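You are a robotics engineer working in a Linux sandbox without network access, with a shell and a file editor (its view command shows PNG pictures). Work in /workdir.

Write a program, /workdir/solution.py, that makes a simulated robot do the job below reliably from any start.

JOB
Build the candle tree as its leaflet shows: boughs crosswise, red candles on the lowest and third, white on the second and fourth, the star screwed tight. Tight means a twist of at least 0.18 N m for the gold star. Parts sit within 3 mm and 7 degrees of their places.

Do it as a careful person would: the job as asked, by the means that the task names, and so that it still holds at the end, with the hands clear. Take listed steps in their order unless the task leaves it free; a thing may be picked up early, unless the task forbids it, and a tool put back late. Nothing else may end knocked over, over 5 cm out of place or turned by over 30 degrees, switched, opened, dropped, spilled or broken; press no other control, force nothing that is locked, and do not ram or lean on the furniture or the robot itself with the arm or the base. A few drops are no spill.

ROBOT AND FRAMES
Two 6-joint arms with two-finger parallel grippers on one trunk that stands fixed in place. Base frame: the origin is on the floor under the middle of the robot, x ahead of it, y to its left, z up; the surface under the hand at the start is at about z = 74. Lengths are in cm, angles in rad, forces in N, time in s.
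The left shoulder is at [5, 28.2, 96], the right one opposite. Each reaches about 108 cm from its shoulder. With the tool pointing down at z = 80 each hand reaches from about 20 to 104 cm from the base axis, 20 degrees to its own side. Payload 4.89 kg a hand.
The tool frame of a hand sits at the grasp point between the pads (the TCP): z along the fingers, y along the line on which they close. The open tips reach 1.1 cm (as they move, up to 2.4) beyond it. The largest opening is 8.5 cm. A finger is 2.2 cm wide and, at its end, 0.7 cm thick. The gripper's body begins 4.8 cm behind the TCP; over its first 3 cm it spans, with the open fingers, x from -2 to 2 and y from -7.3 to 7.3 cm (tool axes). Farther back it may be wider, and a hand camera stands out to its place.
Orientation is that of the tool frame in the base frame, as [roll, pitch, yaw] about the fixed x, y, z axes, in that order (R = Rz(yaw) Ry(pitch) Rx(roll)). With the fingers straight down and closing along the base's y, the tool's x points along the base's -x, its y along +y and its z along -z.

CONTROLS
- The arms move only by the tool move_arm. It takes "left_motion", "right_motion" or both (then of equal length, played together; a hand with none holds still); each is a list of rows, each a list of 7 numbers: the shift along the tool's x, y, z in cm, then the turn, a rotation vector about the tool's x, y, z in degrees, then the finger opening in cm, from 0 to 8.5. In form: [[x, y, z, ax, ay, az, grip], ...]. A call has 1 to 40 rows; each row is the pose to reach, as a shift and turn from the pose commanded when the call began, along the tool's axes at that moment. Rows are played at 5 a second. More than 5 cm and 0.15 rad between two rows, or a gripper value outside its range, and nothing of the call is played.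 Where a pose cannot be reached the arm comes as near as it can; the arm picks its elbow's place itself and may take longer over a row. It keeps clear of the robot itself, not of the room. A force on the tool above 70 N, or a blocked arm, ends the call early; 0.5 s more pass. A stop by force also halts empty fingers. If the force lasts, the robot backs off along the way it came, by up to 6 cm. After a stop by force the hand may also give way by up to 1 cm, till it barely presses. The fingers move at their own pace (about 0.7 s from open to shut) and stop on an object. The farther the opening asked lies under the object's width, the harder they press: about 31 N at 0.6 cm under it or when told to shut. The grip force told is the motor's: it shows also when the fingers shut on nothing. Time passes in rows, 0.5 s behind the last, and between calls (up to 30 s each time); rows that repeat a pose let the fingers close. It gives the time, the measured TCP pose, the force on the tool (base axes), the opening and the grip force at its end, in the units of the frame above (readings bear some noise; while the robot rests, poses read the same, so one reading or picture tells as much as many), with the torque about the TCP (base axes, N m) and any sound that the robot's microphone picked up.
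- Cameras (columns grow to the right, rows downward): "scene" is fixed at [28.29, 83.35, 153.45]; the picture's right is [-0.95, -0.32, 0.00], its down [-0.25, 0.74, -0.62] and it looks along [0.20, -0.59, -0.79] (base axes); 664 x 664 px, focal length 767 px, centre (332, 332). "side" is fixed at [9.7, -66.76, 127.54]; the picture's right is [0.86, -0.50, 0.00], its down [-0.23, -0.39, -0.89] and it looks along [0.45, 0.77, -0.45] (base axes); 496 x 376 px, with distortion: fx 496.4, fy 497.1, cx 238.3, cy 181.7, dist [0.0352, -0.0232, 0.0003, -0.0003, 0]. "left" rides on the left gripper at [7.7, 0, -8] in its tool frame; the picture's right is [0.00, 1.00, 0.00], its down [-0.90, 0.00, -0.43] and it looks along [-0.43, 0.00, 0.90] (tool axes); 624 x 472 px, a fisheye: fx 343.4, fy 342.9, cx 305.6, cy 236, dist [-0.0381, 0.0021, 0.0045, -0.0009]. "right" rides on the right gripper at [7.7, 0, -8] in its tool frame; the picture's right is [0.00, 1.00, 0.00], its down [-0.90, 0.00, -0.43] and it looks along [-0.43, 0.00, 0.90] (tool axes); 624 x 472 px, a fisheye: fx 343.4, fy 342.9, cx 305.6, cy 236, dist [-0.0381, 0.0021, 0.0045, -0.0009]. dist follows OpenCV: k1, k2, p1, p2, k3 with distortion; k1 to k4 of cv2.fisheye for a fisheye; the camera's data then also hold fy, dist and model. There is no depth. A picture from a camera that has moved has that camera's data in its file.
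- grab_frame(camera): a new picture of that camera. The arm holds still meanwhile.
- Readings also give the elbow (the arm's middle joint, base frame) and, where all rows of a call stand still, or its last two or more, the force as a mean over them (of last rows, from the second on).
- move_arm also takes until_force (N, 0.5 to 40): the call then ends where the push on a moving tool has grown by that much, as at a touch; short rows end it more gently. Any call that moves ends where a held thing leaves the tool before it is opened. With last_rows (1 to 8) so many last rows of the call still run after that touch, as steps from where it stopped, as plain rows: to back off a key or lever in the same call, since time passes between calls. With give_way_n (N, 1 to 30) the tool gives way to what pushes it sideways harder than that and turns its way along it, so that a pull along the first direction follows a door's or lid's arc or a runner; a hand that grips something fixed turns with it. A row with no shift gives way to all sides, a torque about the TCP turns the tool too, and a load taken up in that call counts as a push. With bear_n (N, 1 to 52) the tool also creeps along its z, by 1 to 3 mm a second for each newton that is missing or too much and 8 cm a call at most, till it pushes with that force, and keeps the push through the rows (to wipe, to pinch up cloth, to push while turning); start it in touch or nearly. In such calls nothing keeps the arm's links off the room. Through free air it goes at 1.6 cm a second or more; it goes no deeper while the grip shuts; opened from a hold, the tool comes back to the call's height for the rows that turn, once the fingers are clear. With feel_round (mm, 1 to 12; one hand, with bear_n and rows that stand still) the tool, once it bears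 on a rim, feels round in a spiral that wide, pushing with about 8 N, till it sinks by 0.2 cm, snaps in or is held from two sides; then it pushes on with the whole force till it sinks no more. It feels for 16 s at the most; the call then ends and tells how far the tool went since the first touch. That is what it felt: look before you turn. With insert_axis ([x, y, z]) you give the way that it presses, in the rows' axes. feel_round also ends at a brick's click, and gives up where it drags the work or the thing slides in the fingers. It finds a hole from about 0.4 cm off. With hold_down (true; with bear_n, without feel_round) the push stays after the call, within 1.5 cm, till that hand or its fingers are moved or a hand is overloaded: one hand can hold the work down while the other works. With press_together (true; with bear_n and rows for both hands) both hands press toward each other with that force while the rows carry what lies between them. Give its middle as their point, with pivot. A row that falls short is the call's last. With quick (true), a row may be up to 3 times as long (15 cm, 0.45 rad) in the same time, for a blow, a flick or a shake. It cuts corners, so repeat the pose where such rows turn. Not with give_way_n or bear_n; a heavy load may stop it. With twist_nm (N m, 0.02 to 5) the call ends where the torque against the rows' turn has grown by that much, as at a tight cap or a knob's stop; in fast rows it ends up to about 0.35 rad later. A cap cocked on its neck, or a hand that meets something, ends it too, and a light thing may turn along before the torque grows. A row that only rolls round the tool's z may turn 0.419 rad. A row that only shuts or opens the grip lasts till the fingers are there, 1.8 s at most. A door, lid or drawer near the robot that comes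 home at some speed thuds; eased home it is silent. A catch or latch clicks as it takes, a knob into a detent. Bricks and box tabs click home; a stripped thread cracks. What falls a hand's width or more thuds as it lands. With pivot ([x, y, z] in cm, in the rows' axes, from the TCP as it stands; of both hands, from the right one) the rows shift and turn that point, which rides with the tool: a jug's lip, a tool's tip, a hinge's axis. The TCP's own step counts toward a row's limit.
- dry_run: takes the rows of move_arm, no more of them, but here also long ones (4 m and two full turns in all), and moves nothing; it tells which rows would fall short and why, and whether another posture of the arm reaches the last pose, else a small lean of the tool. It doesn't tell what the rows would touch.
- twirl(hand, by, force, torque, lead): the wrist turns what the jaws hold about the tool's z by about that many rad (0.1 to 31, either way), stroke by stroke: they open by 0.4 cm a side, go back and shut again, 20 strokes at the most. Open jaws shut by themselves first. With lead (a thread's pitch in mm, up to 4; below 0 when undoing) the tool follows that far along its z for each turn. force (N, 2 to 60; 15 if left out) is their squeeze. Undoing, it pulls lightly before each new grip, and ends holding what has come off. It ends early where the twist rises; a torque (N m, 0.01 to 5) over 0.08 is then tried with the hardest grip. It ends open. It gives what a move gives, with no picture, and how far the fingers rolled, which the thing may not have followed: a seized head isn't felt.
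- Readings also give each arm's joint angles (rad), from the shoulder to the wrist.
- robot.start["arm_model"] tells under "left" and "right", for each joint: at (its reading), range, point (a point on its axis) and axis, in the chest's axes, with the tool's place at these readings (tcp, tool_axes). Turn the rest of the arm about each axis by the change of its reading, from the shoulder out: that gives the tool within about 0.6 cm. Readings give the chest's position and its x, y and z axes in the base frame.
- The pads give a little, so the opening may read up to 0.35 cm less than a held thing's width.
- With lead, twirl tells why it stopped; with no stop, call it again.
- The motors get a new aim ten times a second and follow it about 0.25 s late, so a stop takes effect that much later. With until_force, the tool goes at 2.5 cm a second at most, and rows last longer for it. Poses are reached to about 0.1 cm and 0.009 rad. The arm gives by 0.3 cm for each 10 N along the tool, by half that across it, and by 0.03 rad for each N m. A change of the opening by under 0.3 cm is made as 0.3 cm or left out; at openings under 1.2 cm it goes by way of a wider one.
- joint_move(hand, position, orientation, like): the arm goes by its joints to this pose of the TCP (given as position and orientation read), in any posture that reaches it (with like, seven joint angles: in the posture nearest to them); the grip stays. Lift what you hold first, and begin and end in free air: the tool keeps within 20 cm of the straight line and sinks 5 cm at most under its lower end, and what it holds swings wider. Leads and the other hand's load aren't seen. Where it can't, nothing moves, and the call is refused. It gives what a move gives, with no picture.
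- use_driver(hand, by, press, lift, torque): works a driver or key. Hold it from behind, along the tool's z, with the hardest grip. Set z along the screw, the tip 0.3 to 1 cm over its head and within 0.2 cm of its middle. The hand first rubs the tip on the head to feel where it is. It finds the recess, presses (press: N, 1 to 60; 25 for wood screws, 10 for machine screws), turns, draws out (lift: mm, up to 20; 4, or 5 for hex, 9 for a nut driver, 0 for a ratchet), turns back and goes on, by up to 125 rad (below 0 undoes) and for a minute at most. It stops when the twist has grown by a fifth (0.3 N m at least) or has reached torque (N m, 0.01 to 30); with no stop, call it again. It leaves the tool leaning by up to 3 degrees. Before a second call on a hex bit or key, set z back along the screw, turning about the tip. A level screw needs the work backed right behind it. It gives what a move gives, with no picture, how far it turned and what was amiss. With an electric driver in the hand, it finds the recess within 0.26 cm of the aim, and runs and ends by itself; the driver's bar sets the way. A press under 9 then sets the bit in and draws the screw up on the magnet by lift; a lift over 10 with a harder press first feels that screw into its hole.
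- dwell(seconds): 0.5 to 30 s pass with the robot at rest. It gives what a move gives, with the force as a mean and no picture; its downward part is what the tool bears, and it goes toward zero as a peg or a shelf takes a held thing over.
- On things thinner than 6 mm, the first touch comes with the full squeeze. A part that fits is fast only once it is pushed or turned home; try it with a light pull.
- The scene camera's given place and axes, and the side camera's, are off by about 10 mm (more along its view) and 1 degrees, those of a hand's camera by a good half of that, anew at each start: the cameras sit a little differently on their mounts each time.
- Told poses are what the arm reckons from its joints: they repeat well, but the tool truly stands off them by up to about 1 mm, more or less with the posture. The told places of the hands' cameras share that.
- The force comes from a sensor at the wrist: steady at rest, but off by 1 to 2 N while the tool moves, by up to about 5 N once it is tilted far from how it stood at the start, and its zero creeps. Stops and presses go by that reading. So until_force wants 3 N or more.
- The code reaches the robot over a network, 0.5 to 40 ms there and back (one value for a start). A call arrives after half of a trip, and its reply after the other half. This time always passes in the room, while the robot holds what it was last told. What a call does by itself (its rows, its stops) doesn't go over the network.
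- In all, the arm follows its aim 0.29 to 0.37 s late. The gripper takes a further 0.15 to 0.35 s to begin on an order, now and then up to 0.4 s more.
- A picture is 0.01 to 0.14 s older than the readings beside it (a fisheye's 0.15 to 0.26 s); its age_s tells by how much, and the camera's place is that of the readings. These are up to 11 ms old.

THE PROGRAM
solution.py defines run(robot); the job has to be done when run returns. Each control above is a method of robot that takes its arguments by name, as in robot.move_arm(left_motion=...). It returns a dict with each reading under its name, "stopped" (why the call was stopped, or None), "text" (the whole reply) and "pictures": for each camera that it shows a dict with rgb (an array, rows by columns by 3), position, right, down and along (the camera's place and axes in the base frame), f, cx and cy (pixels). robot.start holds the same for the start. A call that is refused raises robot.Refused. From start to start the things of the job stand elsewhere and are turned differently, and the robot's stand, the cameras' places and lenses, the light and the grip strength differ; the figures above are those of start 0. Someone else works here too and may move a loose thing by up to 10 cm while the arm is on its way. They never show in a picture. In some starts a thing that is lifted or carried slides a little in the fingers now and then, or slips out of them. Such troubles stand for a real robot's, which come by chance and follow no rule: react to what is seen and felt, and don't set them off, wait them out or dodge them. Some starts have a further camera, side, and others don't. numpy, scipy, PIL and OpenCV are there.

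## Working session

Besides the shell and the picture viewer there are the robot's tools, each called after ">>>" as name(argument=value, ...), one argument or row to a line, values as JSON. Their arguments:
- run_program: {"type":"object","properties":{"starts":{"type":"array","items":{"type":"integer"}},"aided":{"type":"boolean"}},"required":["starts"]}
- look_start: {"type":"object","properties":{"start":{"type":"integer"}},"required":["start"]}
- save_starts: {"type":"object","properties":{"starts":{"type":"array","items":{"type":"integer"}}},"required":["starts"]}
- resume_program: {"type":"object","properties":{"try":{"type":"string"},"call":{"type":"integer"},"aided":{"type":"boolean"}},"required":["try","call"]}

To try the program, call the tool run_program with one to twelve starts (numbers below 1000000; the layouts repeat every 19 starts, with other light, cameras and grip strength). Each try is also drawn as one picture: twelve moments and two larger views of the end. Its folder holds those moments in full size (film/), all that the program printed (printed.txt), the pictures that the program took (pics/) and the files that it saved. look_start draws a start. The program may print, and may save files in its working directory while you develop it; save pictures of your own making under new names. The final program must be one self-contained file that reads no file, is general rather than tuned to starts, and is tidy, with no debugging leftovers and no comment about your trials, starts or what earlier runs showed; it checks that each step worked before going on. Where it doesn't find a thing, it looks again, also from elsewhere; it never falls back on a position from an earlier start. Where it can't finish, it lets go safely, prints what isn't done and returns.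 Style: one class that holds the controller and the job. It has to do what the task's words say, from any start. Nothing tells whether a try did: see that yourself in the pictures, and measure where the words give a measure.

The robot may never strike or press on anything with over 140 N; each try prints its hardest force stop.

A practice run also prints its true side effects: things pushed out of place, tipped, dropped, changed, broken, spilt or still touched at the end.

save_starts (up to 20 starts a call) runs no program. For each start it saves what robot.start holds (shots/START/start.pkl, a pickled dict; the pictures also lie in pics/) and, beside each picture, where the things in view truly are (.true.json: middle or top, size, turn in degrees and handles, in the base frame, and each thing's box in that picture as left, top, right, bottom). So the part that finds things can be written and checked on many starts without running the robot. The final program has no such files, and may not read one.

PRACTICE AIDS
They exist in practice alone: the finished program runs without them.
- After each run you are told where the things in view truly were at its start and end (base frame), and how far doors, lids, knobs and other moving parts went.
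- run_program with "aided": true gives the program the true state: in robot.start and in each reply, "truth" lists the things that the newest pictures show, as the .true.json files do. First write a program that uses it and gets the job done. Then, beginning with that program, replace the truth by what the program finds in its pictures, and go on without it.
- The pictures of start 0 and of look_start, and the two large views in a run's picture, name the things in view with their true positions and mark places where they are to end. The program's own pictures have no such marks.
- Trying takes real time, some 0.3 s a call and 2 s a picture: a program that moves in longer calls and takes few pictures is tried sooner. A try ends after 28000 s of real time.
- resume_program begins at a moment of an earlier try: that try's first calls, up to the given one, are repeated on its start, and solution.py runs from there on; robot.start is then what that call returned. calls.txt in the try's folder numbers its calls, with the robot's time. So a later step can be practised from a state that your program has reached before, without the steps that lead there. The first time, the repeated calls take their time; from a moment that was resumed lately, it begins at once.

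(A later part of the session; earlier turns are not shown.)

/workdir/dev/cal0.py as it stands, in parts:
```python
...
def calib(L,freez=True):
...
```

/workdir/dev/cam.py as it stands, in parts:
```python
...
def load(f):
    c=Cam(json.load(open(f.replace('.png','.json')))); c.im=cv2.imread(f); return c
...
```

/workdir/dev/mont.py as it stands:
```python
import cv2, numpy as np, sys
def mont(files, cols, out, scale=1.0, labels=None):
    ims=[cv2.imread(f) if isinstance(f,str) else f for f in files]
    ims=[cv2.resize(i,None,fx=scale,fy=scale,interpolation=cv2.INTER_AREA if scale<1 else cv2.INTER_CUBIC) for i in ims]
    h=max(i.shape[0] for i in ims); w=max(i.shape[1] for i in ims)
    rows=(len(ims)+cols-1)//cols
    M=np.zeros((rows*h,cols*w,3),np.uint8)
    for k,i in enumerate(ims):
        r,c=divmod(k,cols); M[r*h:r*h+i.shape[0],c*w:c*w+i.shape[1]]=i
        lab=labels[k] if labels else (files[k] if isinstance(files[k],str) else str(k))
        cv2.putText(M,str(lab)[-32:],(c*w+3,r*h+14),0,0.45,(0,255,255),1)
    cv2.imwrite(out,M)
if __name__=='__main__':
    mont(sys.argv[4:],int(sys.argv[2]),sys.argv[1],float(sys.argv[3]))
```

View /workdir/dev/m1.png

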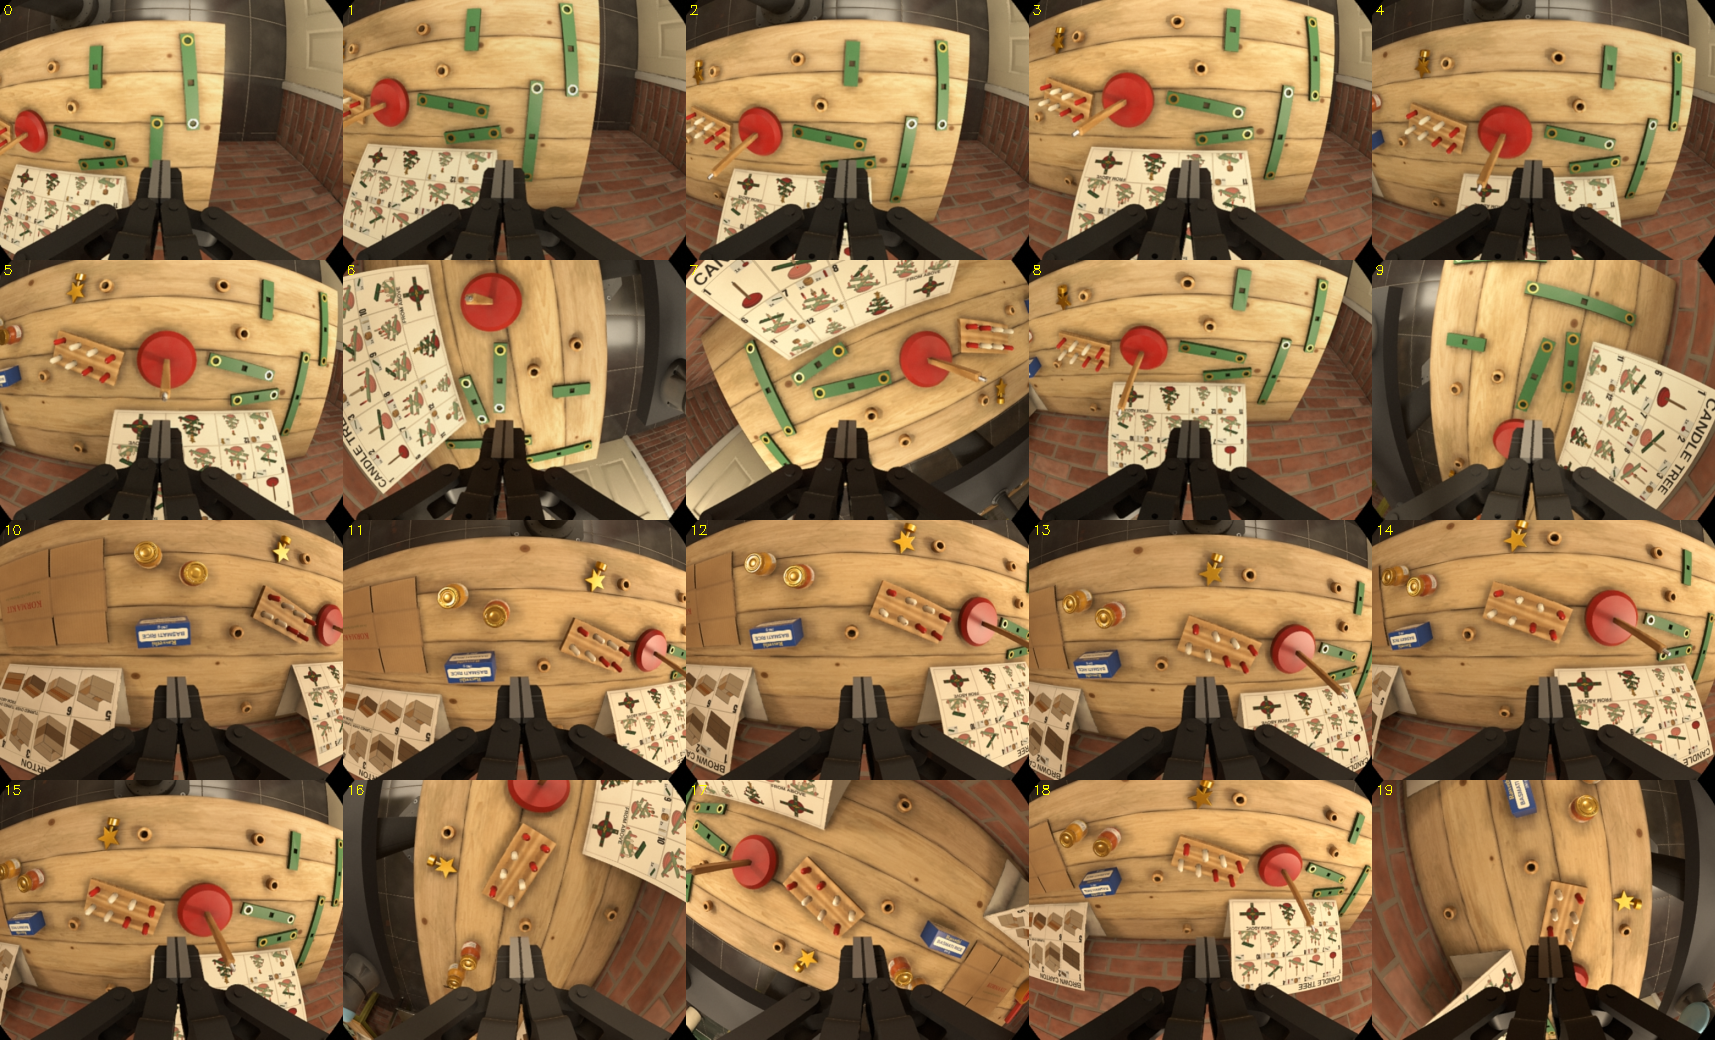

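View /workdir/start0/pics/000_scene.png

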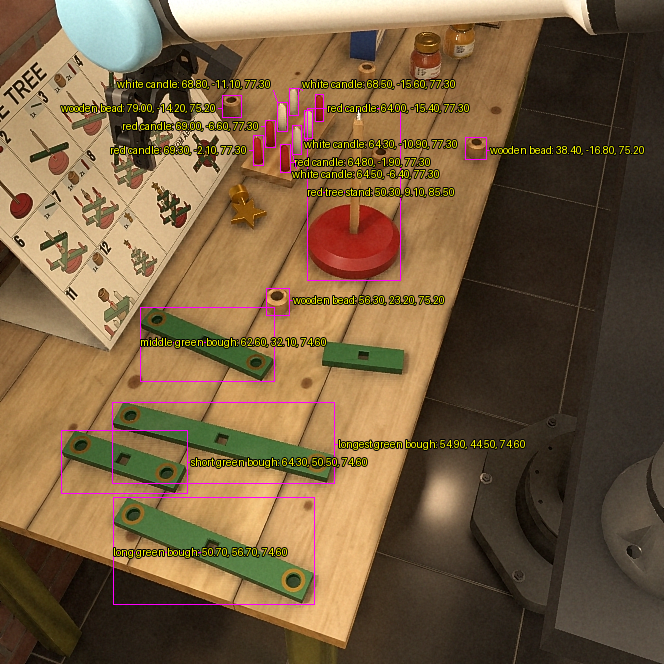

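```bash
cd /workdir && cat > dev/v2.py <<'E'
import sys,pickle; sys.path.insert(0,'dev')
from mont import *
ims=[];lab=[]
for s in (9,11,15,16,18):
    L=pickle.load(open(f'runs/008_start{s}/log.pkl','rb'))
    for k in (2,5,14):
        ims.append(L[k]['pic']['rgb'][...,::-1].copy()); lab.append(f'{s}-{k}')
mont(ims,3,'dev/m1.png',0.85,lab)
E
python dev/v2.py
```

```text
(no output)
```

View /workdir/dev/m1.png

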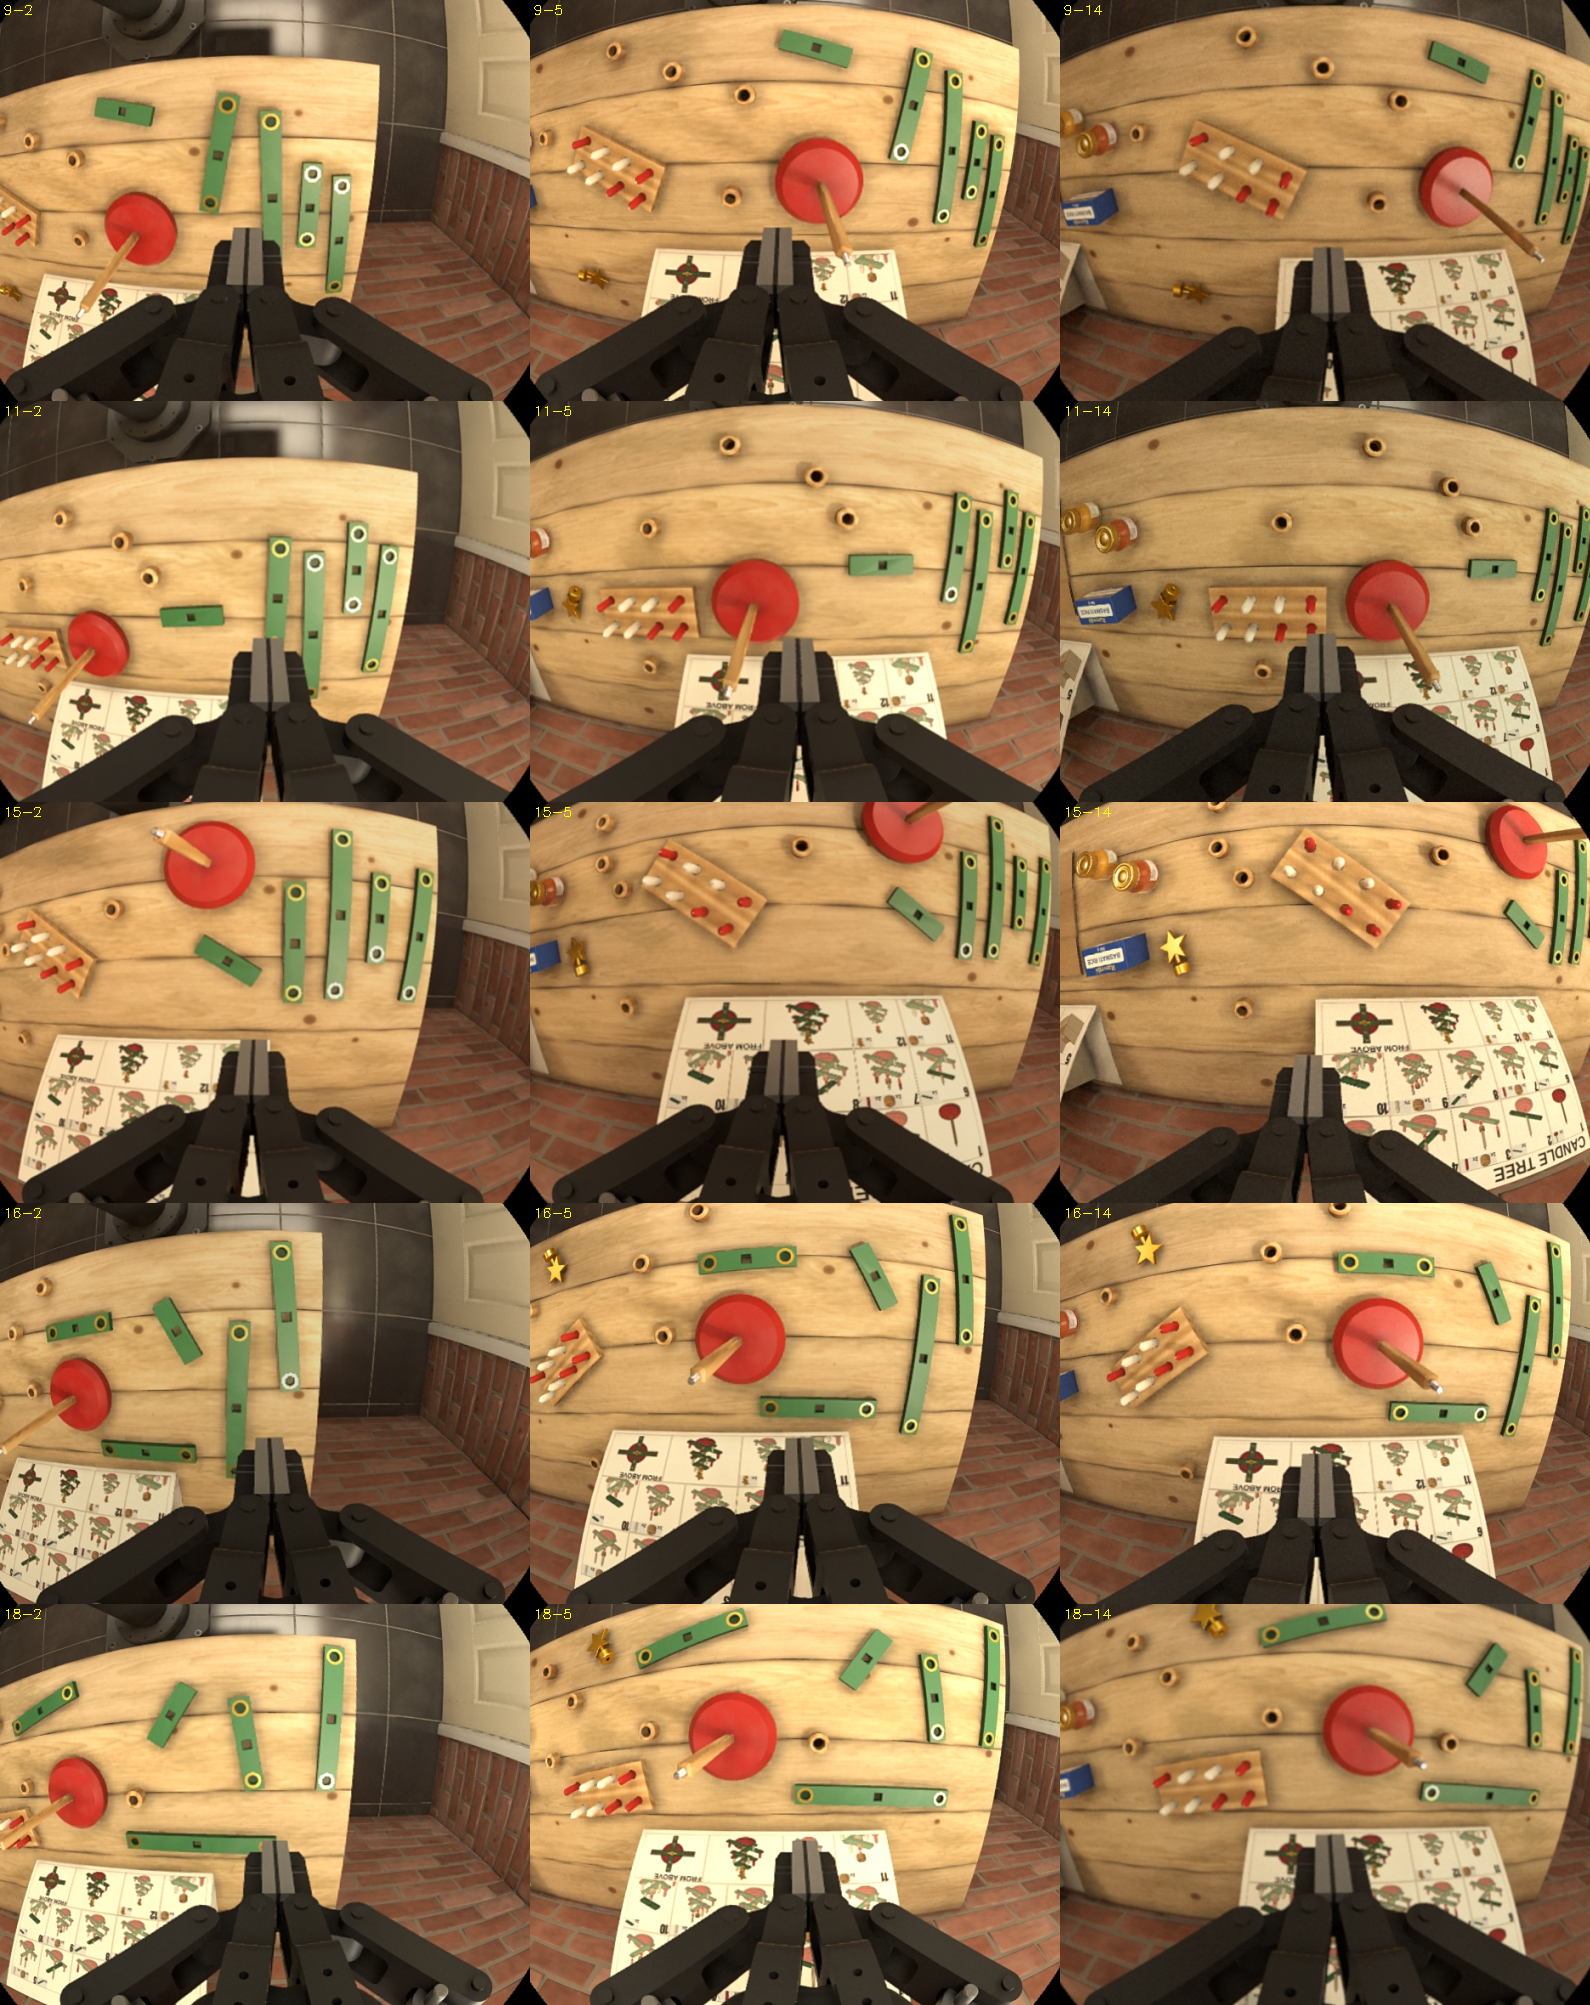

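```bash
cd /workdir && mkdir -p src && cat > dev/col.py <<'E'
import sys,pickle; sys.path.insert(0,'dev')
from cal0 import *
import collections
out={}
for s in (4,9,11,15,16,18):
    L=pickle.load(open(f'runs/008_start{s}/log.pkl','rb'))
    for h in('left','right'):
        C=[l for l in L if l['hand']==h]
        print(s,h,len(C[0]['read'].get('truth',[])))
        x,P=calib(C); out[s,h]=x
pickle.dump(out,open('dev/cal008.pkl','wb'))
E
python dev/col.py
python - <<'E'
import pickle
L=pickle.load(open('/workdir/runs/003_start0/log.pkl','rb'))
for k,l in enumerate(L): print(k,l['tag'],l['hand'],l['read'][l['hand']+'_position'],l['read'][l['hand']+'_width'],[(t['centre'],t['yaw']) for t in l['read'].get('truth',[]) if 'stand' in t['name']])
for r in (4,5,6):
  try:
    L=pickle.load(open(f'/workdir/runs/00{r}_start0/log.pkl','rb'))
    for k,l in enumerate(L): print(r,k,l['tag'],l['hand'],l['read'][l['hand']+'_position'],l['read'][l['hand']+'_width'])
  except Exception as e: print(e)
E
```

```text
4 left 16
2063 [ 0.48  -0.29  -0.228] [-0.036  0.061  0.683] -0.007 mad 0.012 2.4
1971 [ 0.48  -0.288 -0.226] [-0.036  0.061  0.678] -0.009 mad 0.0111 2.8
4 right 16
3349 [-0.357 -0.064  0.527] [ 0.406  0.115 -0.439] 0.024 mad 0.0164 2.6
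2880 [-0.356 -0.065  0.53 ] [ 0.403  0.117 -0.437] 0.014 mad 0.0138 3.2
9 left 16
1216 [0.421 0.479 0.181] [ 0.431 -0.601 -0.072] -0.007 mad 0.0162 1.8
1257 [0.425 0.497 0.201] [ 0.404 -0.596 -0.063] -0.007 mad 0.0148 2.0
9 right 16
3463 [-0.132 -0.191  0.698] [ 0.225  0.242 -0.262] -0.008 mad 0.0141 2.4
3060 [-0.142 -0.227  0.668] [ 0.273  0.232 -0.269] -0.016 mad 0.012 3.2
11 left 16
2601 [-0.176  0.359  0.814] [-0.003  0.181  0.043] 0.031 mad 0.0132 2.0
2435 [-0.175  0.367  0.819] [-0.015  0.18   0.044] 0.029 mad 0.0132 2.5
11 right 16
3486 [0.033 0.337 0.185] [ 0.183 -0.281  0.021] 0.003 mad 0.0115 2.1
3437 [0.03  0.331 0.19 ] [ 0.183 -0.284  0.028] -0.002 mad 0.0115 3.0
15 left 16
1746 [ 0.395  0.218 -0.341] [-0.362  0.282  0.424] -0.03 mad 0.0158 2.0
2013 [ 0.392  0.223 -0.333] [-0.37   0.28   0.425] -0.026 mad 0.0141 2.2
15 right 16
3612 [ 0.723 -0.65  -0.046] [ 0.544  0.536 -0.069] 0.033 mad 0.0158 2.3
3074 [ 0.736 -0.634 -0.052] [ 0.518  0.552 -0.069] 0.026 mad 0.0135 3.3
16 left 16
1100 [-0.26  0.25 -0.22] [ 0.086  0.037 -0.441] -0.024 mad 0.0144 1.8
1069 [-0.264  0.261 -0.214] [ 0.07   0.031 -0.445] -0.019 mad 0.0129 2.0
16 right 16
2725 [ 0.169 -0.288  0.508] [-0.351 -0.474 -0.018] -0.086 mad 0.0149 2.3
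2463 [ 0.161 -0.309  0.497] [-0.323 -0.482 -0.02 ] -0.091 mad 0.0148 2.7
18 left 16
1102 [-0.509 -0.033 -0.943] [ 0.348  0.225 -0.247] -0.005 mad 0.0124 1.9
1113 [-0.506 -0.011 -0.941] [ 0.315  0.227 -0.244] -0.011 mad 0.0126 1.9
18 right 16
2526 [-0.344  0.396  0.284] [ 0.094 -0.238 -0.402] 0.058 mad 0.018 2.0
2248 [-0.347  0.414  0.293] [ 0.064 -0.24  -0.407] 0.05 mad 0.0152 2.7
0 cal left [50.01, 49.99, 108.02] 8.53 [([50.3, 9.1, 85.5], 103.0)]
1 cal left [51.99, 42.05, 106.0] 8.53 [([50.3, 9.1, 85.5], 103.0)]
2 cal left [42.01, 34.97, 105.97] 8.53 [([50.3, 9.1, 85.5], 103.0)]
3 cal left [50.06, 20.0, 107.99] 8.53 [([50.3, 9.1, 85.5], 103.0)]
4 cal left [52.01, 22.05, 106.0] 8.53 [([50.3, 9.1, 85.5], 103.0)]
5 cal left [50.02, 34.98, 105.97] 8.53 [([50.3, 9.1, 85.5], 103.0)]
6 post left [50.27, 9.09, 99.54] 8.53 [([46.0, 0.3, 85.5], 103.0)]
7 post left [50.25, 9.04, 101.02] 8.53 [([46.0, 0.3, 85.5], 103.0)]
8 post left [50.31, 9.14, 99.44] 8.53 [([46.0, 0.3, 85.5], 103.0)]
9 post left [50.33, 9.11, 99.51] 8.53 [([46.0, 0.3, 85.5], 103.0)]
10 post left [50.31, 9.12, 99.51] 8.53 [([46.0, 0.3, 85.5], 103.0)]
11 base left [48.94, 16.11, 84.89] 8.53 [([46.0, 0.3, 85.5], 103.0)]
12 bead left [56.32, 23.24, 78.03] 8.53 [([46.0, 0.3, 85.5], 103.0)]
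13 bead left [56.26, 23.15, 78.99] 8.53 [([46.0, 0.3, 85.5], 103.0)]
14 bead left [56.29, 23.18, 78.54] 8.53 [([46.0, 0.3, 85.5], 103.0)]
15 bough left [62.63, 32.11, 77.01] 8.53 [([46.0, 0.3, 85.5], 103.0)]
16 bough left [62.59, 32.11, 77.49] 8.53 [([46.0, 0.3, 85.5], 103.0)]
17 bough left [55.3, 33.13, 77.44] 8.53 [([46.0, 0.3, 85.5], 103.0)]
18 bough left [55.29, 33.08, 77.03] 8.53 [([46.0, 0.3, 85.5], 103.0)]
19 cal right [50.0, -24.97, 107.93] 8.53 [([46.0, 0.3, 85.5], 103.0)]
20 cal right [52.04, -17.08, 105.99] 8.53 [([46.0, 0.3, 85.5], 103.0)]
21 cal right [42.04, -10.03, 106.02] 8.53 [([46.0, 0.3, 85.5], 103.0)]
22 cal right [49.95, 4.97, 107.94] 8.53 [([46.0, 0.3, 85.5], 103.0)]
23 cal right [52.03, 3.06, 106.06] 8.53 [([46.0, 0.3, 85.5], 103.0)]
24 cal right [50.19, -9.0, 106.04] 8.53 [([46.0, 0.3, 85.5], 103.0)]
25 candle right [63.91, -15.49, 82.01] 8.53 [([46.0, 0.3, 85.5], 103.0)]
26 candle right [63.05, -15.3, 80.99] 8.53 [([46.0, 0.3, 85.5], 103.0)]
27 candle right [63.99, -15.38, 82.05] 8.53 [([46.0, 0.3, 85.5], 103.0)]
28 star right [67.09, 6.99, 78.57] 8.53 [([46.0, 0.3, 85.5], 103.0)]
29 star right [66.96, 7.0, 79.95] 8.53 [([46.0, 0.3, 85.5], 103.0)]
30 star right [66.0, 7.01, 82.11] 8.53 [([46.0, 0.3, 85.5], 103.0)]
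31 grip right [50.09, -5.08, 120.03] 8.53 [([46.0, 0.3, 85.5], 103.0)]
32 grip right [50.08, -5.06, 120.03] 8.53 [([46.0, 0.3, 85.5], 103.0)]
33 grip right [50.08, -5.07, 120.03] 8.53 [([46.0, 0.3, 85.5], 103.0)]
34 fing left [50.02, 25.0, 107.98] 0.0 [([46.0, 0.3, 85.5], 103.0)]
35 grip right [50.08, -5.07, 120.03] 8.53 [([46.0, 0.3, 85.5], 103.0)]
36 fing left [50.02, 25.0, 107.98] 3.0 [([46.0, 0.3, 85.5], 103.0)]
37 grip right [50.08, -5.07, 120.03] 8.53 [([46.0, 0.3, 85.5], 103.0)]
38 fing left [49.99, 25.05, 108.03] 8.53 [([46.0, 0.3, 85.5], 103.0)]
4 0  left [50.31, 9.05, 100.03] 8.53
4 1 pre left [51.6, 44.3, 79.77] 5.05
4 2 held left [51.61, 44.37, 76.85] 3.0
4 3 held left [51.56, 44.33, 101.79] 3.0
'scene_position'
5 0 pre right [69.52, 5.45, 79.56] 5.05
5 1 heldA right [69.5, 5.35, 76.65] 2.67
5 2 heldA right [69.51, 5.37, 86.56] 2.67
5 3 hand left [55.12, -0.2, 111.85] 3.0
5 4 hand left [54.91, -4.94, 108.28] 3.0
5 5 hand left [54.91, -4.94, 108.29] 1.0
5 6 hand right [54.92, -9.87, 106.04] 2.67
'side_position'
6 0 obs right [50.27, 1.32, 105.6] 8.53
6 1 obs right [50.28, 1.32, 105.6] 8.53
6 2 obs right [50.27, 1.32, 105.6] 8.53
6 3 obs right [50.27, 1.32, 105.6] 8.53
6 4 obs right [50.27, 1.32, 105.6] 8.53
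6 5 obs right [50.27, 1.32, 105.6] 8.53
6 6 obs right [50.27, 1.32, 105.6] 8.53
```

```bash
cd /workdir && cat > src/1_geometry.py <<'E'
"""Builds the candle tree. Lengths are in cm, angles in degrees, poses are 4 x 4 matrices."""
import itertools
from types import SimpleNamespace as Record

import cv2
import numpy as np
from numpy.linalg import inv, norm
from scipy import ndimage
from scipy.optimize import least_squares
from scipy.spatial import ConvexHull
from scipy.spatial.transform import Rotation

HANDS = ("left", "right")
OTHER = {"left": "right", "right": "left"}
SIDE = {"left": 1, "right": -1}
TABLE = 74.0
AREA = (20.0, 100.0, -65.0, 85.0)  # x and y limits of the region that is searched
CAMERA = np.array([7.7, 0.0, -8.0])  # in the tool frame


# ---------------------------------------------------------------- geometry

def shift(x=0.0, y=0.0, z=0.0):
    pose = np.eye(4)
    pose[:3, 3] = x, y, z
    return pose


def motion(vector):
    """Pose from a shift and a rotation vector."""
    pose = shift(*vector[:3])
    pose[:3, :3] = cv2.Rodrigues(np.radians(np.asarray(vector[3:], float)))[0]
    return pose


def turn(x=0.0, y=0.0, z=0.0):
    return motion((0, 0, 0, x, y, z))


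def as_vector(pose):
    return np.r_[pose[:3, 3], Rotation.from_matrix(pose[:3, :3]).as_rotvec(degrees=True)]


def apply(pose, points):
    return np.asarray(points) @ pose[:3, :3].T + pose[:3, 3]


def unit(vectors):
    return vectors / (norm(vectors, axis=-1, keepdims=True) + 1e-12)


def wrap(angle, period=360):
    return (angle + period / 2) % period - period / 2


def bearing(vector):
    return float(np.degrees(np.arctan2(vector[1], vector[0])))


def lean(pose):
    """Angle between a pose's z axis and the vertical."""
    return float(np.degrees(np.arccos(np.clip(pose[2, 2], -1, 1))))


def apart(a, b):
    """Horizontal distance of two poses."""
    return float(norm(a[:2, 3] - b[:2, 3]))


def pointing(yaw=0.0, tilt=0.0):
    """Tool attitude, fingers down. A tilt below zero lowers the camera's side."""
    return turn(z=yaw) @ turn(y=180 + tilt)


def circle(radius, z, x=0.0, count=32):
    angles = np.arange(count) * 2 * np.pi / count
    return np.c_[x + radius * np.cos(angles), radius * np.sin(angles), np.full(count, z)]


def rectangle(half_x, half_y, z):
    return np.array([[half_x, half_y, z], [-half_x, half_y, z], [-half_x, -half_y, z], [half_x, -half_y, z]])


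def box_points(low, high, spacing):
    """Points on the faces of a box."""
    axes = [np.linspace(a, b, int(np.ceil((b - a) / spacing)) + 1) for a, b in zip(low, high)]
    points = np.stack(np.meshgrid(*axes), -1).reshape(-1, 3)
    return points[(np.isclose(points, low) | np.isclose(points, high)).any(1)]


def finger_boxes(width):
    """The moving parts of a gripper at this opening, as (low, high) corners in the tool frame."""
    half = width / 2
    tip = np.sqrt(5.7 ** 2 - (half - 0.6) ** 2) - 3.3
    rows = ((1.1, half, half + 0.7, tip - 0.65, tip), (1.1, half, half + 1.3, tip - 3.75, tip - 0.65),
            (1.4, half, half + 2.9, tip - 6.2, tip - 3.7), (2.0, 0.0, 6.3 + width / 8.5, -8.3, tip - 6.0))
    return [box for x, y0, y1, z0, z1 in rows
            for box in (((-x, y0, z0), (x, y1, z1)), ((-x, -y1, z0), (x, -y0, z1)))]


# ---------------------------------------------------------------- pictures

def make_view(picture, hand, tool, width):
    """A hand camera's picture with its geometry; `pose` is corrected once the mount is known."""
    left, _, right = np.linalg.svd(np.array([picture["right"], picture["down"], picture["along"]], float).T)
    told = shift(*picture["position"])
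    told[:3, :3] = left @ right
    return Record(hand=hand, tool=tool, width=width, told=told, pose=told, rgb=np.asarray(picture["rgb"], np.uint8),
                  focal=np.array([picture["f"], picture.get("fy", picture["f"])]),
                  centre=np.array([picture["cx"], picture["cy"]]), lens=np.r_[picture["dist"][3::-1], 1.0])


def project(view, points):
    local = (np.asarray(points) - view.pose[:3, 3]) @ view.pose[:3, :3]
    radius = np.hypot(local[..., 0], local[..., 1]) + 1e-9
    angle = np.minimum(np.arctan2(radius, local[..., 2]), 1.7)
    return view.centre + view.focal * local[..., :2] * (angle * np.polyval(view.lens, angle ** 2) / radius)[..., None]


def rays(view, pixels):
    """Directions of pixels in the camera's own frame."""
    flat = (np.asarray(pixels) - view.centre) / view.focal
    angle = radius = norm(flat, axis=-1, keepdims=True) + 1e-9
    for _ in range(6):
        angle = radius / np.polyval(view.lens, angle ** 2)
    return np.concatenate([flat / radius * np.sin(angle), np.cos(angle)], -1)


def sample(image, pixels):
    """Image values at a list or a grid of pixel positions; zero outside."""
    pixels = np.asarray(pixels, np.float32)
    if pixels.ndim == 2:
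        return cv2.remap(image, pixels[None], None, cv2.INTER_LINEAR)[0]
    return cv2.remap(image, pixels, None, cv2.INTER_LINEAR)


def set_mount(view, mount):
    """Corrects the camera's pose and marks the pixels that the gripper leaves free."""
    view.pose = view.told @ mount
    view.free = np.zeros(view.rgb.shape[:2], np.uint8)
    cv2.circle(view.free, tuple(int(c) for c in view.centre), int(view.focal[0]), 255, -1)
    view.free[:3] = view.free[-3:] = view.free[:, :3] = view.free[:, -3:] = 0
    for low, high in finger_boxes(view.width):
        outline = project(view, apply(view.tool, box_points(np.add(low, -0.15), np.add(high, 0.15), 1.0)))
        cv2.fillConvexPoly(view.free, cv2.convexHull(outline.astype(np.int32)), 0)


def grid(step, z, area=AREA):
    """Points of a level plane; rows run along x and columns along y."""
    x, y = np.meshgrid(np.arange(area[0], area[1], step), np.arange(area[2], area[3], step), indexing="ij")
    return np.stack([x, y, np.full_like(x, z)], -1)


def plan_view(view, plane, slant=1.2):
    """Pixel positions of a grid's points, and which of these the view sees steeply enough."""
    pixels = project(view, plane).astype(np.float32)
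    offset = plane - view.pose[:3, 3]
    return pixels, (sample(view.free, pixels) == 255) & (norm(offset[..., :2], axis=-1) < -slant * offset[..., 2])


def chroma(rgb, blur=0.8):
    """Log ratios of red to green and of green to blue, and the log brightness."""
    logs = np.log(cv2.GaussianBlur(rgb.astype(np.float32), (0, 0), blur) + 8)
    return logs[..., 0] - logs[..., 1], logs[..., 1] - logs[..., 2], logs[..., 1]


def table_tint(views):
    """The commonest chroma of the bright pixels: the table's, as this camera renders it."""
    found = []
    for view in views:
        warm, yellow, light = chroma(view.rgb, 2)
        bright = (view.free > 0) & (light > np.median(light[view.free > 0]) - 0.2)
        found.append(np.c_[warm[bright], yellow[bright]][::17])
    found = np.concatenate(found)
    tint = np.median(found, 0)
    for _ in range(5):
        tint = found[(abs(found - tint) < (0.1, 0.15)).all(1)].mean(0)
    return tint

E
cat > dev/build.py <<'E'
import glob,sys
out=sys.argv[1] if len(sys.argv)>1 else 'dev/sol.py'
open(out,'w').write('\n\n\n'.join(open(f).read().strip('\n') for f in sorted(glob.glob('/workdir/src/*.py')))+'\n')
E
cat > dev/common.py <<'E'
import sys,os,pickle,time,json; sys.path.insert(0,'/workdir/dev')
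os.system('cd /workdir && python dev/build.py')
from sol import *
from mont import mont
np.set_printoptions(precision=2,suppress=True,linewidth=200)
def tool_of(read,h):
    T=shift(*read[h+'_position']); T[:3,:3]=Rotation.from_euler('xyz',read[h+'_orientation']).as_matrix(); return T
def old_mount(m):
    return motion(np.r_[m[:3],-np.degrees(m[3:6])])
def load_log(folder,mounts=None):
    V=[]
    for l in pickle.load(open(folder+'/log.pkl','rb')):
        h=l['hand']
        if h not in HANDS: continue
        v=make_view(l['pic'],h,tool_of(l['read'],h),l['read'][h+'_width']); v.truth=l['read'].get('truth'); v.tag=l['tag']; v.read=l['read']
        set_mount(v,old_mount(mounts[h]) if mounts else np.eye(4)); V.append(v)
    return V
def survey(s):
    C=pickle.load(open('/workdir/dev/cal008.pkl','rb'))
    return load_log(f'/workdir/runs/008_start{s}',{h:C[s,h] for h in HANDS})
def bgr(v): return v.rgb[...,::-1].copy()
E
cat > dev/t1.py <<'E'
from common import *
V=load_log('runs/003_start0',pickle.load(open('dev/cal003.pkl','rb')))+load_log('runs/004_start0',pickle.load(open('dev/cal003.pkl','rb')))
for k,v in enumerate(V[39:]): print(k+39,v.tag,v.hand,v.tool[:3,3],v.width)
ims=[]
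for v in [V[34],V[36],V[38],V[40],V[41],V[42]]+[survey(18)[0],survey(11)[0],survey(15)[12]]:
    im=bgr(v); cv2.drawContours(im,cv2.findContours(v.free,cv2.RETR_LIST,1)[0],-1,(0,255,255),1); ims.append(im)
mont(ims,3,'dev/m1.png',0.8)
E
python dev/t1.py
```

```text
39  left [ 50.31   9.05 100.03] 8.53
40 pre left [51.6  44.3  79.77] 5.05
41 held left [51.61 44.37 76.85] 3.0
42 held left [ 51.56  44.33 101.79] 3.0
43 held left [ 49.6   12.36 100.44] 3.0
44 held left [ 49.5   12.32 100.4 ] 3.0
45 held left [49.58 12.3  80.06] 3.0
46  left [ 49.55  12.27 104.02] 4.48
47 pre left [55.   23.1  80.16] 5.0
48 held left [54.98 23.25 76.56] 3.0
49 held left [ 55.19  23.15 100.92] 3.0
50 held left [49.24  9.73 99.92] 3.0
51 held left [49.24  9.82 80.95] 2.97
52  left [ 49.25   9.81 104.98] 4.48
53 pre right [ 63.95 -15.42  83.97] 2.97
54 held right [ 64.01 -15.4   79.99] 1.27
55 held right [ 63.96 -15.4   87.05] 1.27
56 held right [52.85 -1.97 84.11] 1.27
57 held right [52.91 -1.98 82.34] 1.27
58  right [52.77 -2.03 89.99] 3.05
```

View /workdir/dev/m1.png

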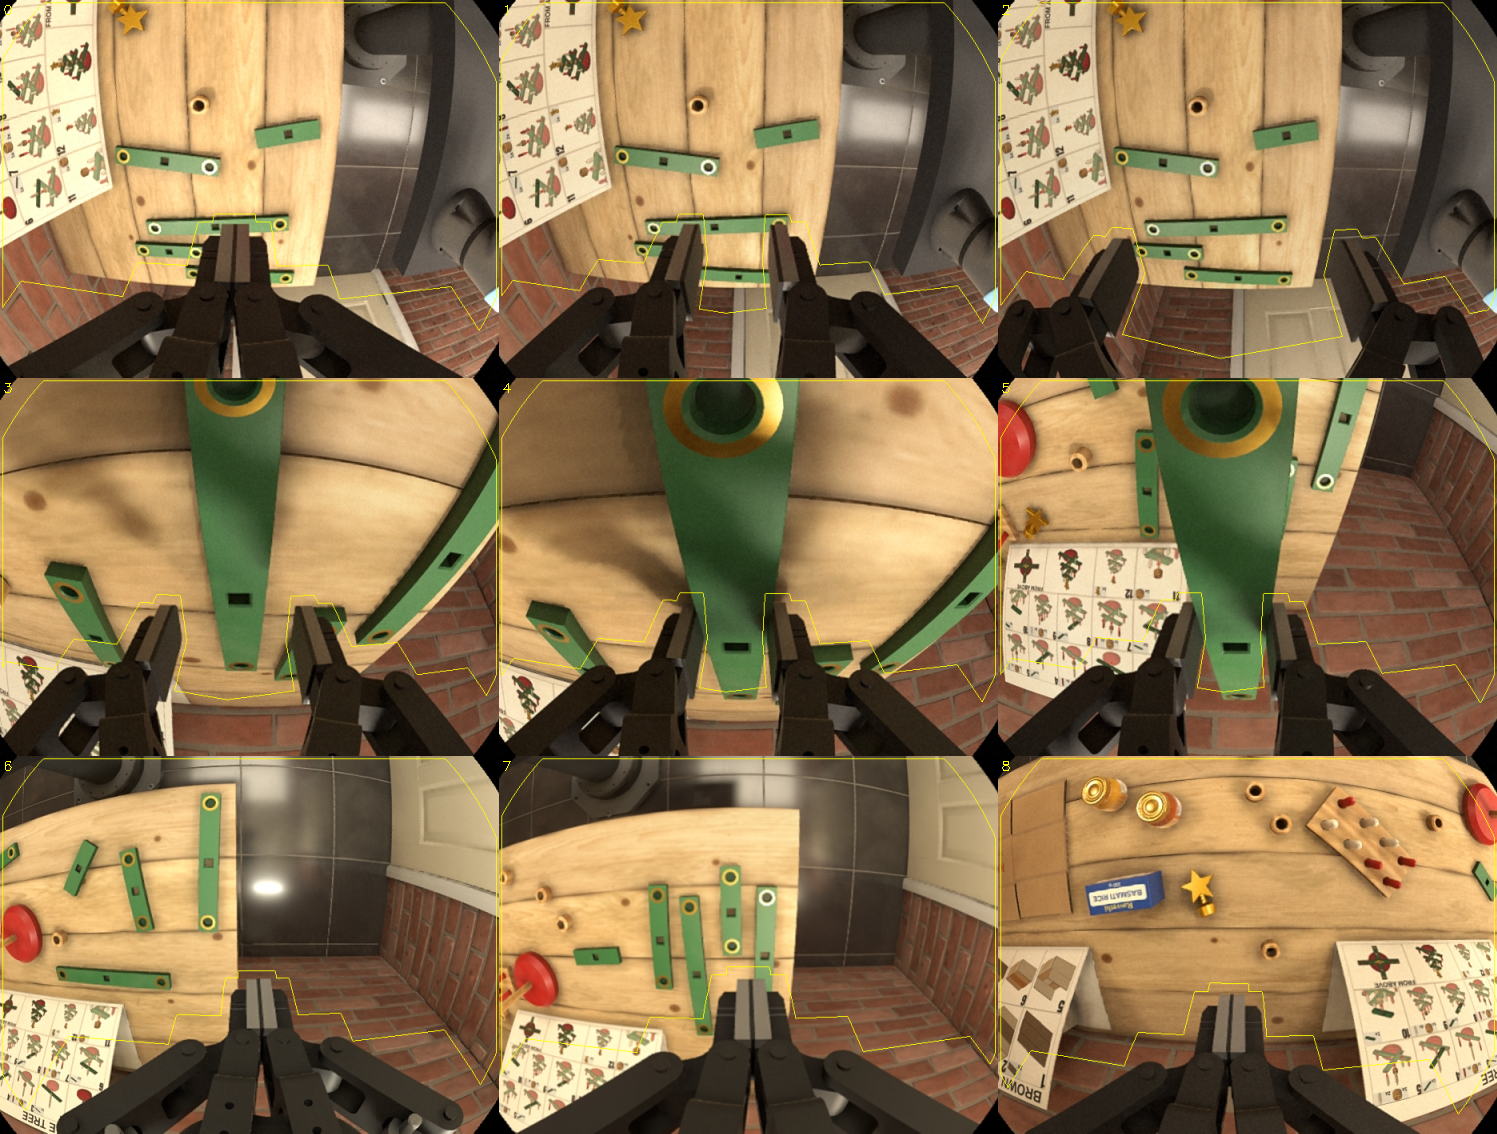

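```bash
cd /workdir && cat > src/2_survey.py <<'E'
# ---------------------------------------------------------------- camera mounts and relief

def grain(view, plane):
    """The table's grain as seen from above, and where bare table shows."""
    pixels, seen = plan_view(view, plane, 1.1)
    warm, yellow, light = chroma(sample(view.rgb, pixels), 1.0)
    wood = (seen & (abs(warm - view.tint[0]) < 0.13) & (abs(yellow - view.tint[1]) < 0.18)).astype(np.uint8)
    wood = cv2.morphologyEx(wood, cv2.MORPH_OPEN, np.ones((9, 9)))
    wood = cv2.morphologyEx(wood, cv2.MORPH_CLOSE, cv2.getStructuringElement(cv2.MORPH_ELLIPSE, (23, 23)))
    return np.tanh((light - cv2.GaussianBlur(light, (0, 0), 4)) / 0.05), cv2.erode(wood, np.ones((57, 57))) > 0


def grain_matches(views, height, reach):
    """Patches of grain found in two views: the views' numbers, both pixels and a weight matrix."""
    step, half = 0.1, 24
    plane = grid(step, height)
    grains = [grain(view, plane) for view in views]
    wide = half + reach
    found = []
    for row, col in itertools.product(*(range(wide, size - wide, 30) for size in plane.shape[:2])):
        seeing = [k for k, (_, wood) in enumerate(grains) if wood[row, col]]
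        for i, j in itertools.combinations(seeing, 2):
            match = cv2.matchTemplate(grains[j][0][row - wide:row + wide + 1, col - wide:col + wide + 1],
                                      grains[i][0][row - half:row + half + 1, col - half:col + half + 1],
                                      cv2.TM_CCOEFF_NORMED)
            a, b = np.unravel_index(match.argmax(), match.shape)
            if match[a, b] < 0.6 or min(a, b) == 0 or max(a, b) == 2 * reach:
                continue
            top = match[a - 1:a + 2, b - 1:b + 2].astype(float)
            slope = np.array([top[2, 1] - top[0, 1], top[1, 2] - top[1, 0]]) / 2
            skew = (top[0, 2] + top[2, 0] - top[2, 2] - top[0, 0]) / 4
            bend = np.array([[top[:, 1] @ (-1, 2, -1), skew], [skew, top[1] @ (-1, 2, -1)]])
            if np.linalg.eigvalsh(bend)[0] > 0.002:
                offset = np.r_[np.linalg.solve(bend, slope) + (a - reach, b - reach), 0] * step
                found.append((i, j, project(views[i], plane[row, col]), project(views[j], plane[row, col] + offset),
                              np.linalg.cholesky(bend / (1.03 - match[a, b])).T))
    return found


def calibrate(views):
    """Mount error of one camera and the table's height that make the grain agree in all views."""
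    state = np.zeros(7)
    told = np.array([view.told for view in views])
    for reach, scales in ((25, (0.3, 0.05)), (5, (0.03,))):
        matches = grain_matches(views, TABLE + state[6], reach)
        if len(matches) < 60:
            return None
        first, second, here, there, weights = map(np.array, zip(*matches))
        here, there = rays(views[0], here), rays(views[0], there)

        def misses(state):
            poses = told @ motion(state[:6])
            hits = []
            for index, ray in ((first, here), (second, there)):
                origin, way = poses[index, :3, 3], np.einsum("nij,nj->ni", poses[index, :3, :3], ray)
                hits.append(origin[:, :2] + way[:, :2] * (TABLE + state[6] - origin[:, 2:]) / way[:, 2:])
            return np.einsum("nij,nj->ni", weights, hits[0] - hits[1]).ravel()

        for scale in scales:
            state = least_squares(misses, state, loss="cauchy", f_scale=scale).x
        for view in views:
            set_mount(view, motion(state[:6]))
    return motion(state[:6]), state[6]


def stereo_points(first, second, area, step):
    """Surface points from two views taken at the same height."""
    base = second.pose[:2, 3] - first.pose[:2, 3]
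    eye = first.pose[:3, 3]
    depth, length = eye[2] - TABLE, norm(base)
    frame = shift(*eye[:2]) @ turn(z=bearing(base))
    span = 1.25 * depth
    plane = apply(frame, grid(step, TABLE, (-span, span + length, -span, span)).transpose(1, 0, 2))
    count = 16 * int(np.ceil(2.0 * length / step / 16))
    images, masks = [], []
    for view in (first, second):
        pixels, seen = plan_view(view, plane, 1.25)
        logs = np.log(cv2.GaussianBlur(sample(view.rgb, pixels).astype(np.float32), (0, 0), 0.7) + 20)
        detail = np.clip(128 + 350 * (logs - cv2.GaussianBlur(logs, (0, 0), 5)), 0, 255).astype(np.uint8)
        detail[~seen] = 128
        images.append(cv2.copyMakeBorder(detail, 0, 0, count, 8, cv2.BORDER_CONSTANT, value=(128,) * 3))
        masks.append(cv2.erode(seen.astype(np.uint8), np.ones((11, 11))) > 0)
    matcher = cv2.StereoSGBM_create(-4, count, 5, 600, 4800, 1, 63, 8, 80, 2, cv2.STEREO_SGBM_MODE_SGBM_3WAY)
    disparity = matcher.compute(*images)[:, count:-8] / 16
    row, col = np.nonzero(masks[0] & (disparity > -3))
    disparity = disparity[row, col]
    keep = masks[1][row, np.clip(col - disparity, 0, plane.shape[1] - 1).astype(int)]
    return eye + (plane[row[keep], col[keep]] - eye) * (length / (length + disparity[keep, None] * step))


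def relief(views, area=AREA, cell=0.5):
    """Height above the table on a grid, where several pairs of views agree on it; -1 elsewhere."""
    size = grid(cell, 0, area).shape[:2] + (62,)
    votes = np.zeros(size, np.uint8)
    hits = np.zeros(size, bool)
    for first, second in itertools.combinations(views, 2):
        depth = first.pose[2, 3] - TABLE
        if 0.12 < apart(first.pose, second.pose) / depth < 0.42 and abs(first.pose - second.pose)[2, 3] < 2:
            points = stereo_points(first, second, area, depth / 280)
            index = np.round((points - (area[0], area[2], TABLE)) / cell).astype(int)
            index = index[((index >= 0) & (index < size)).all(1)]
            solid = np.bincount(np.ravel_multi_index(index.T, size), minlength=votes.size).reshape(size) >= 3
            hits |= solid
            votes += ndimage.maximum_filter(solid, (1, 1, 3))
    solid = hits & (votes >= 3)
    return np.where(solid.any(2), (size[2] - 1 - solid[..., ::-1].argmax(2)) * cell, -1.0)
E
cat > dev/t2.py <<'E'
from common import *
ims=[]
for s in (4,9,11,15,16,18):
    V=survey(s); t=time.time()
    H=relief(V); print(s,time.time()-t, sum(1 for a,b in itertools.combinations(V,2) if 0.12<apart(a.pose,b.pose)/42<0.42))
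    im=cv2.applyColorMap(np.uint8(np.clip(np.sqrt(np.maximum(H,0)/30)*255,0,255)),cv2.COLORMAP_TURBO); im[H<0]=(90,90,90); ims.append(im)
mont(ims,2,'dev/m1.png',2.5)
E
python dev/t2.py
```

```text
4 13.913891792297363 37
9 13.99459171295166 39
11 14.735720872879028 39
15 13.164989948272705 38
16 13.514566898345947 38
18 13.490368843078613 40
```

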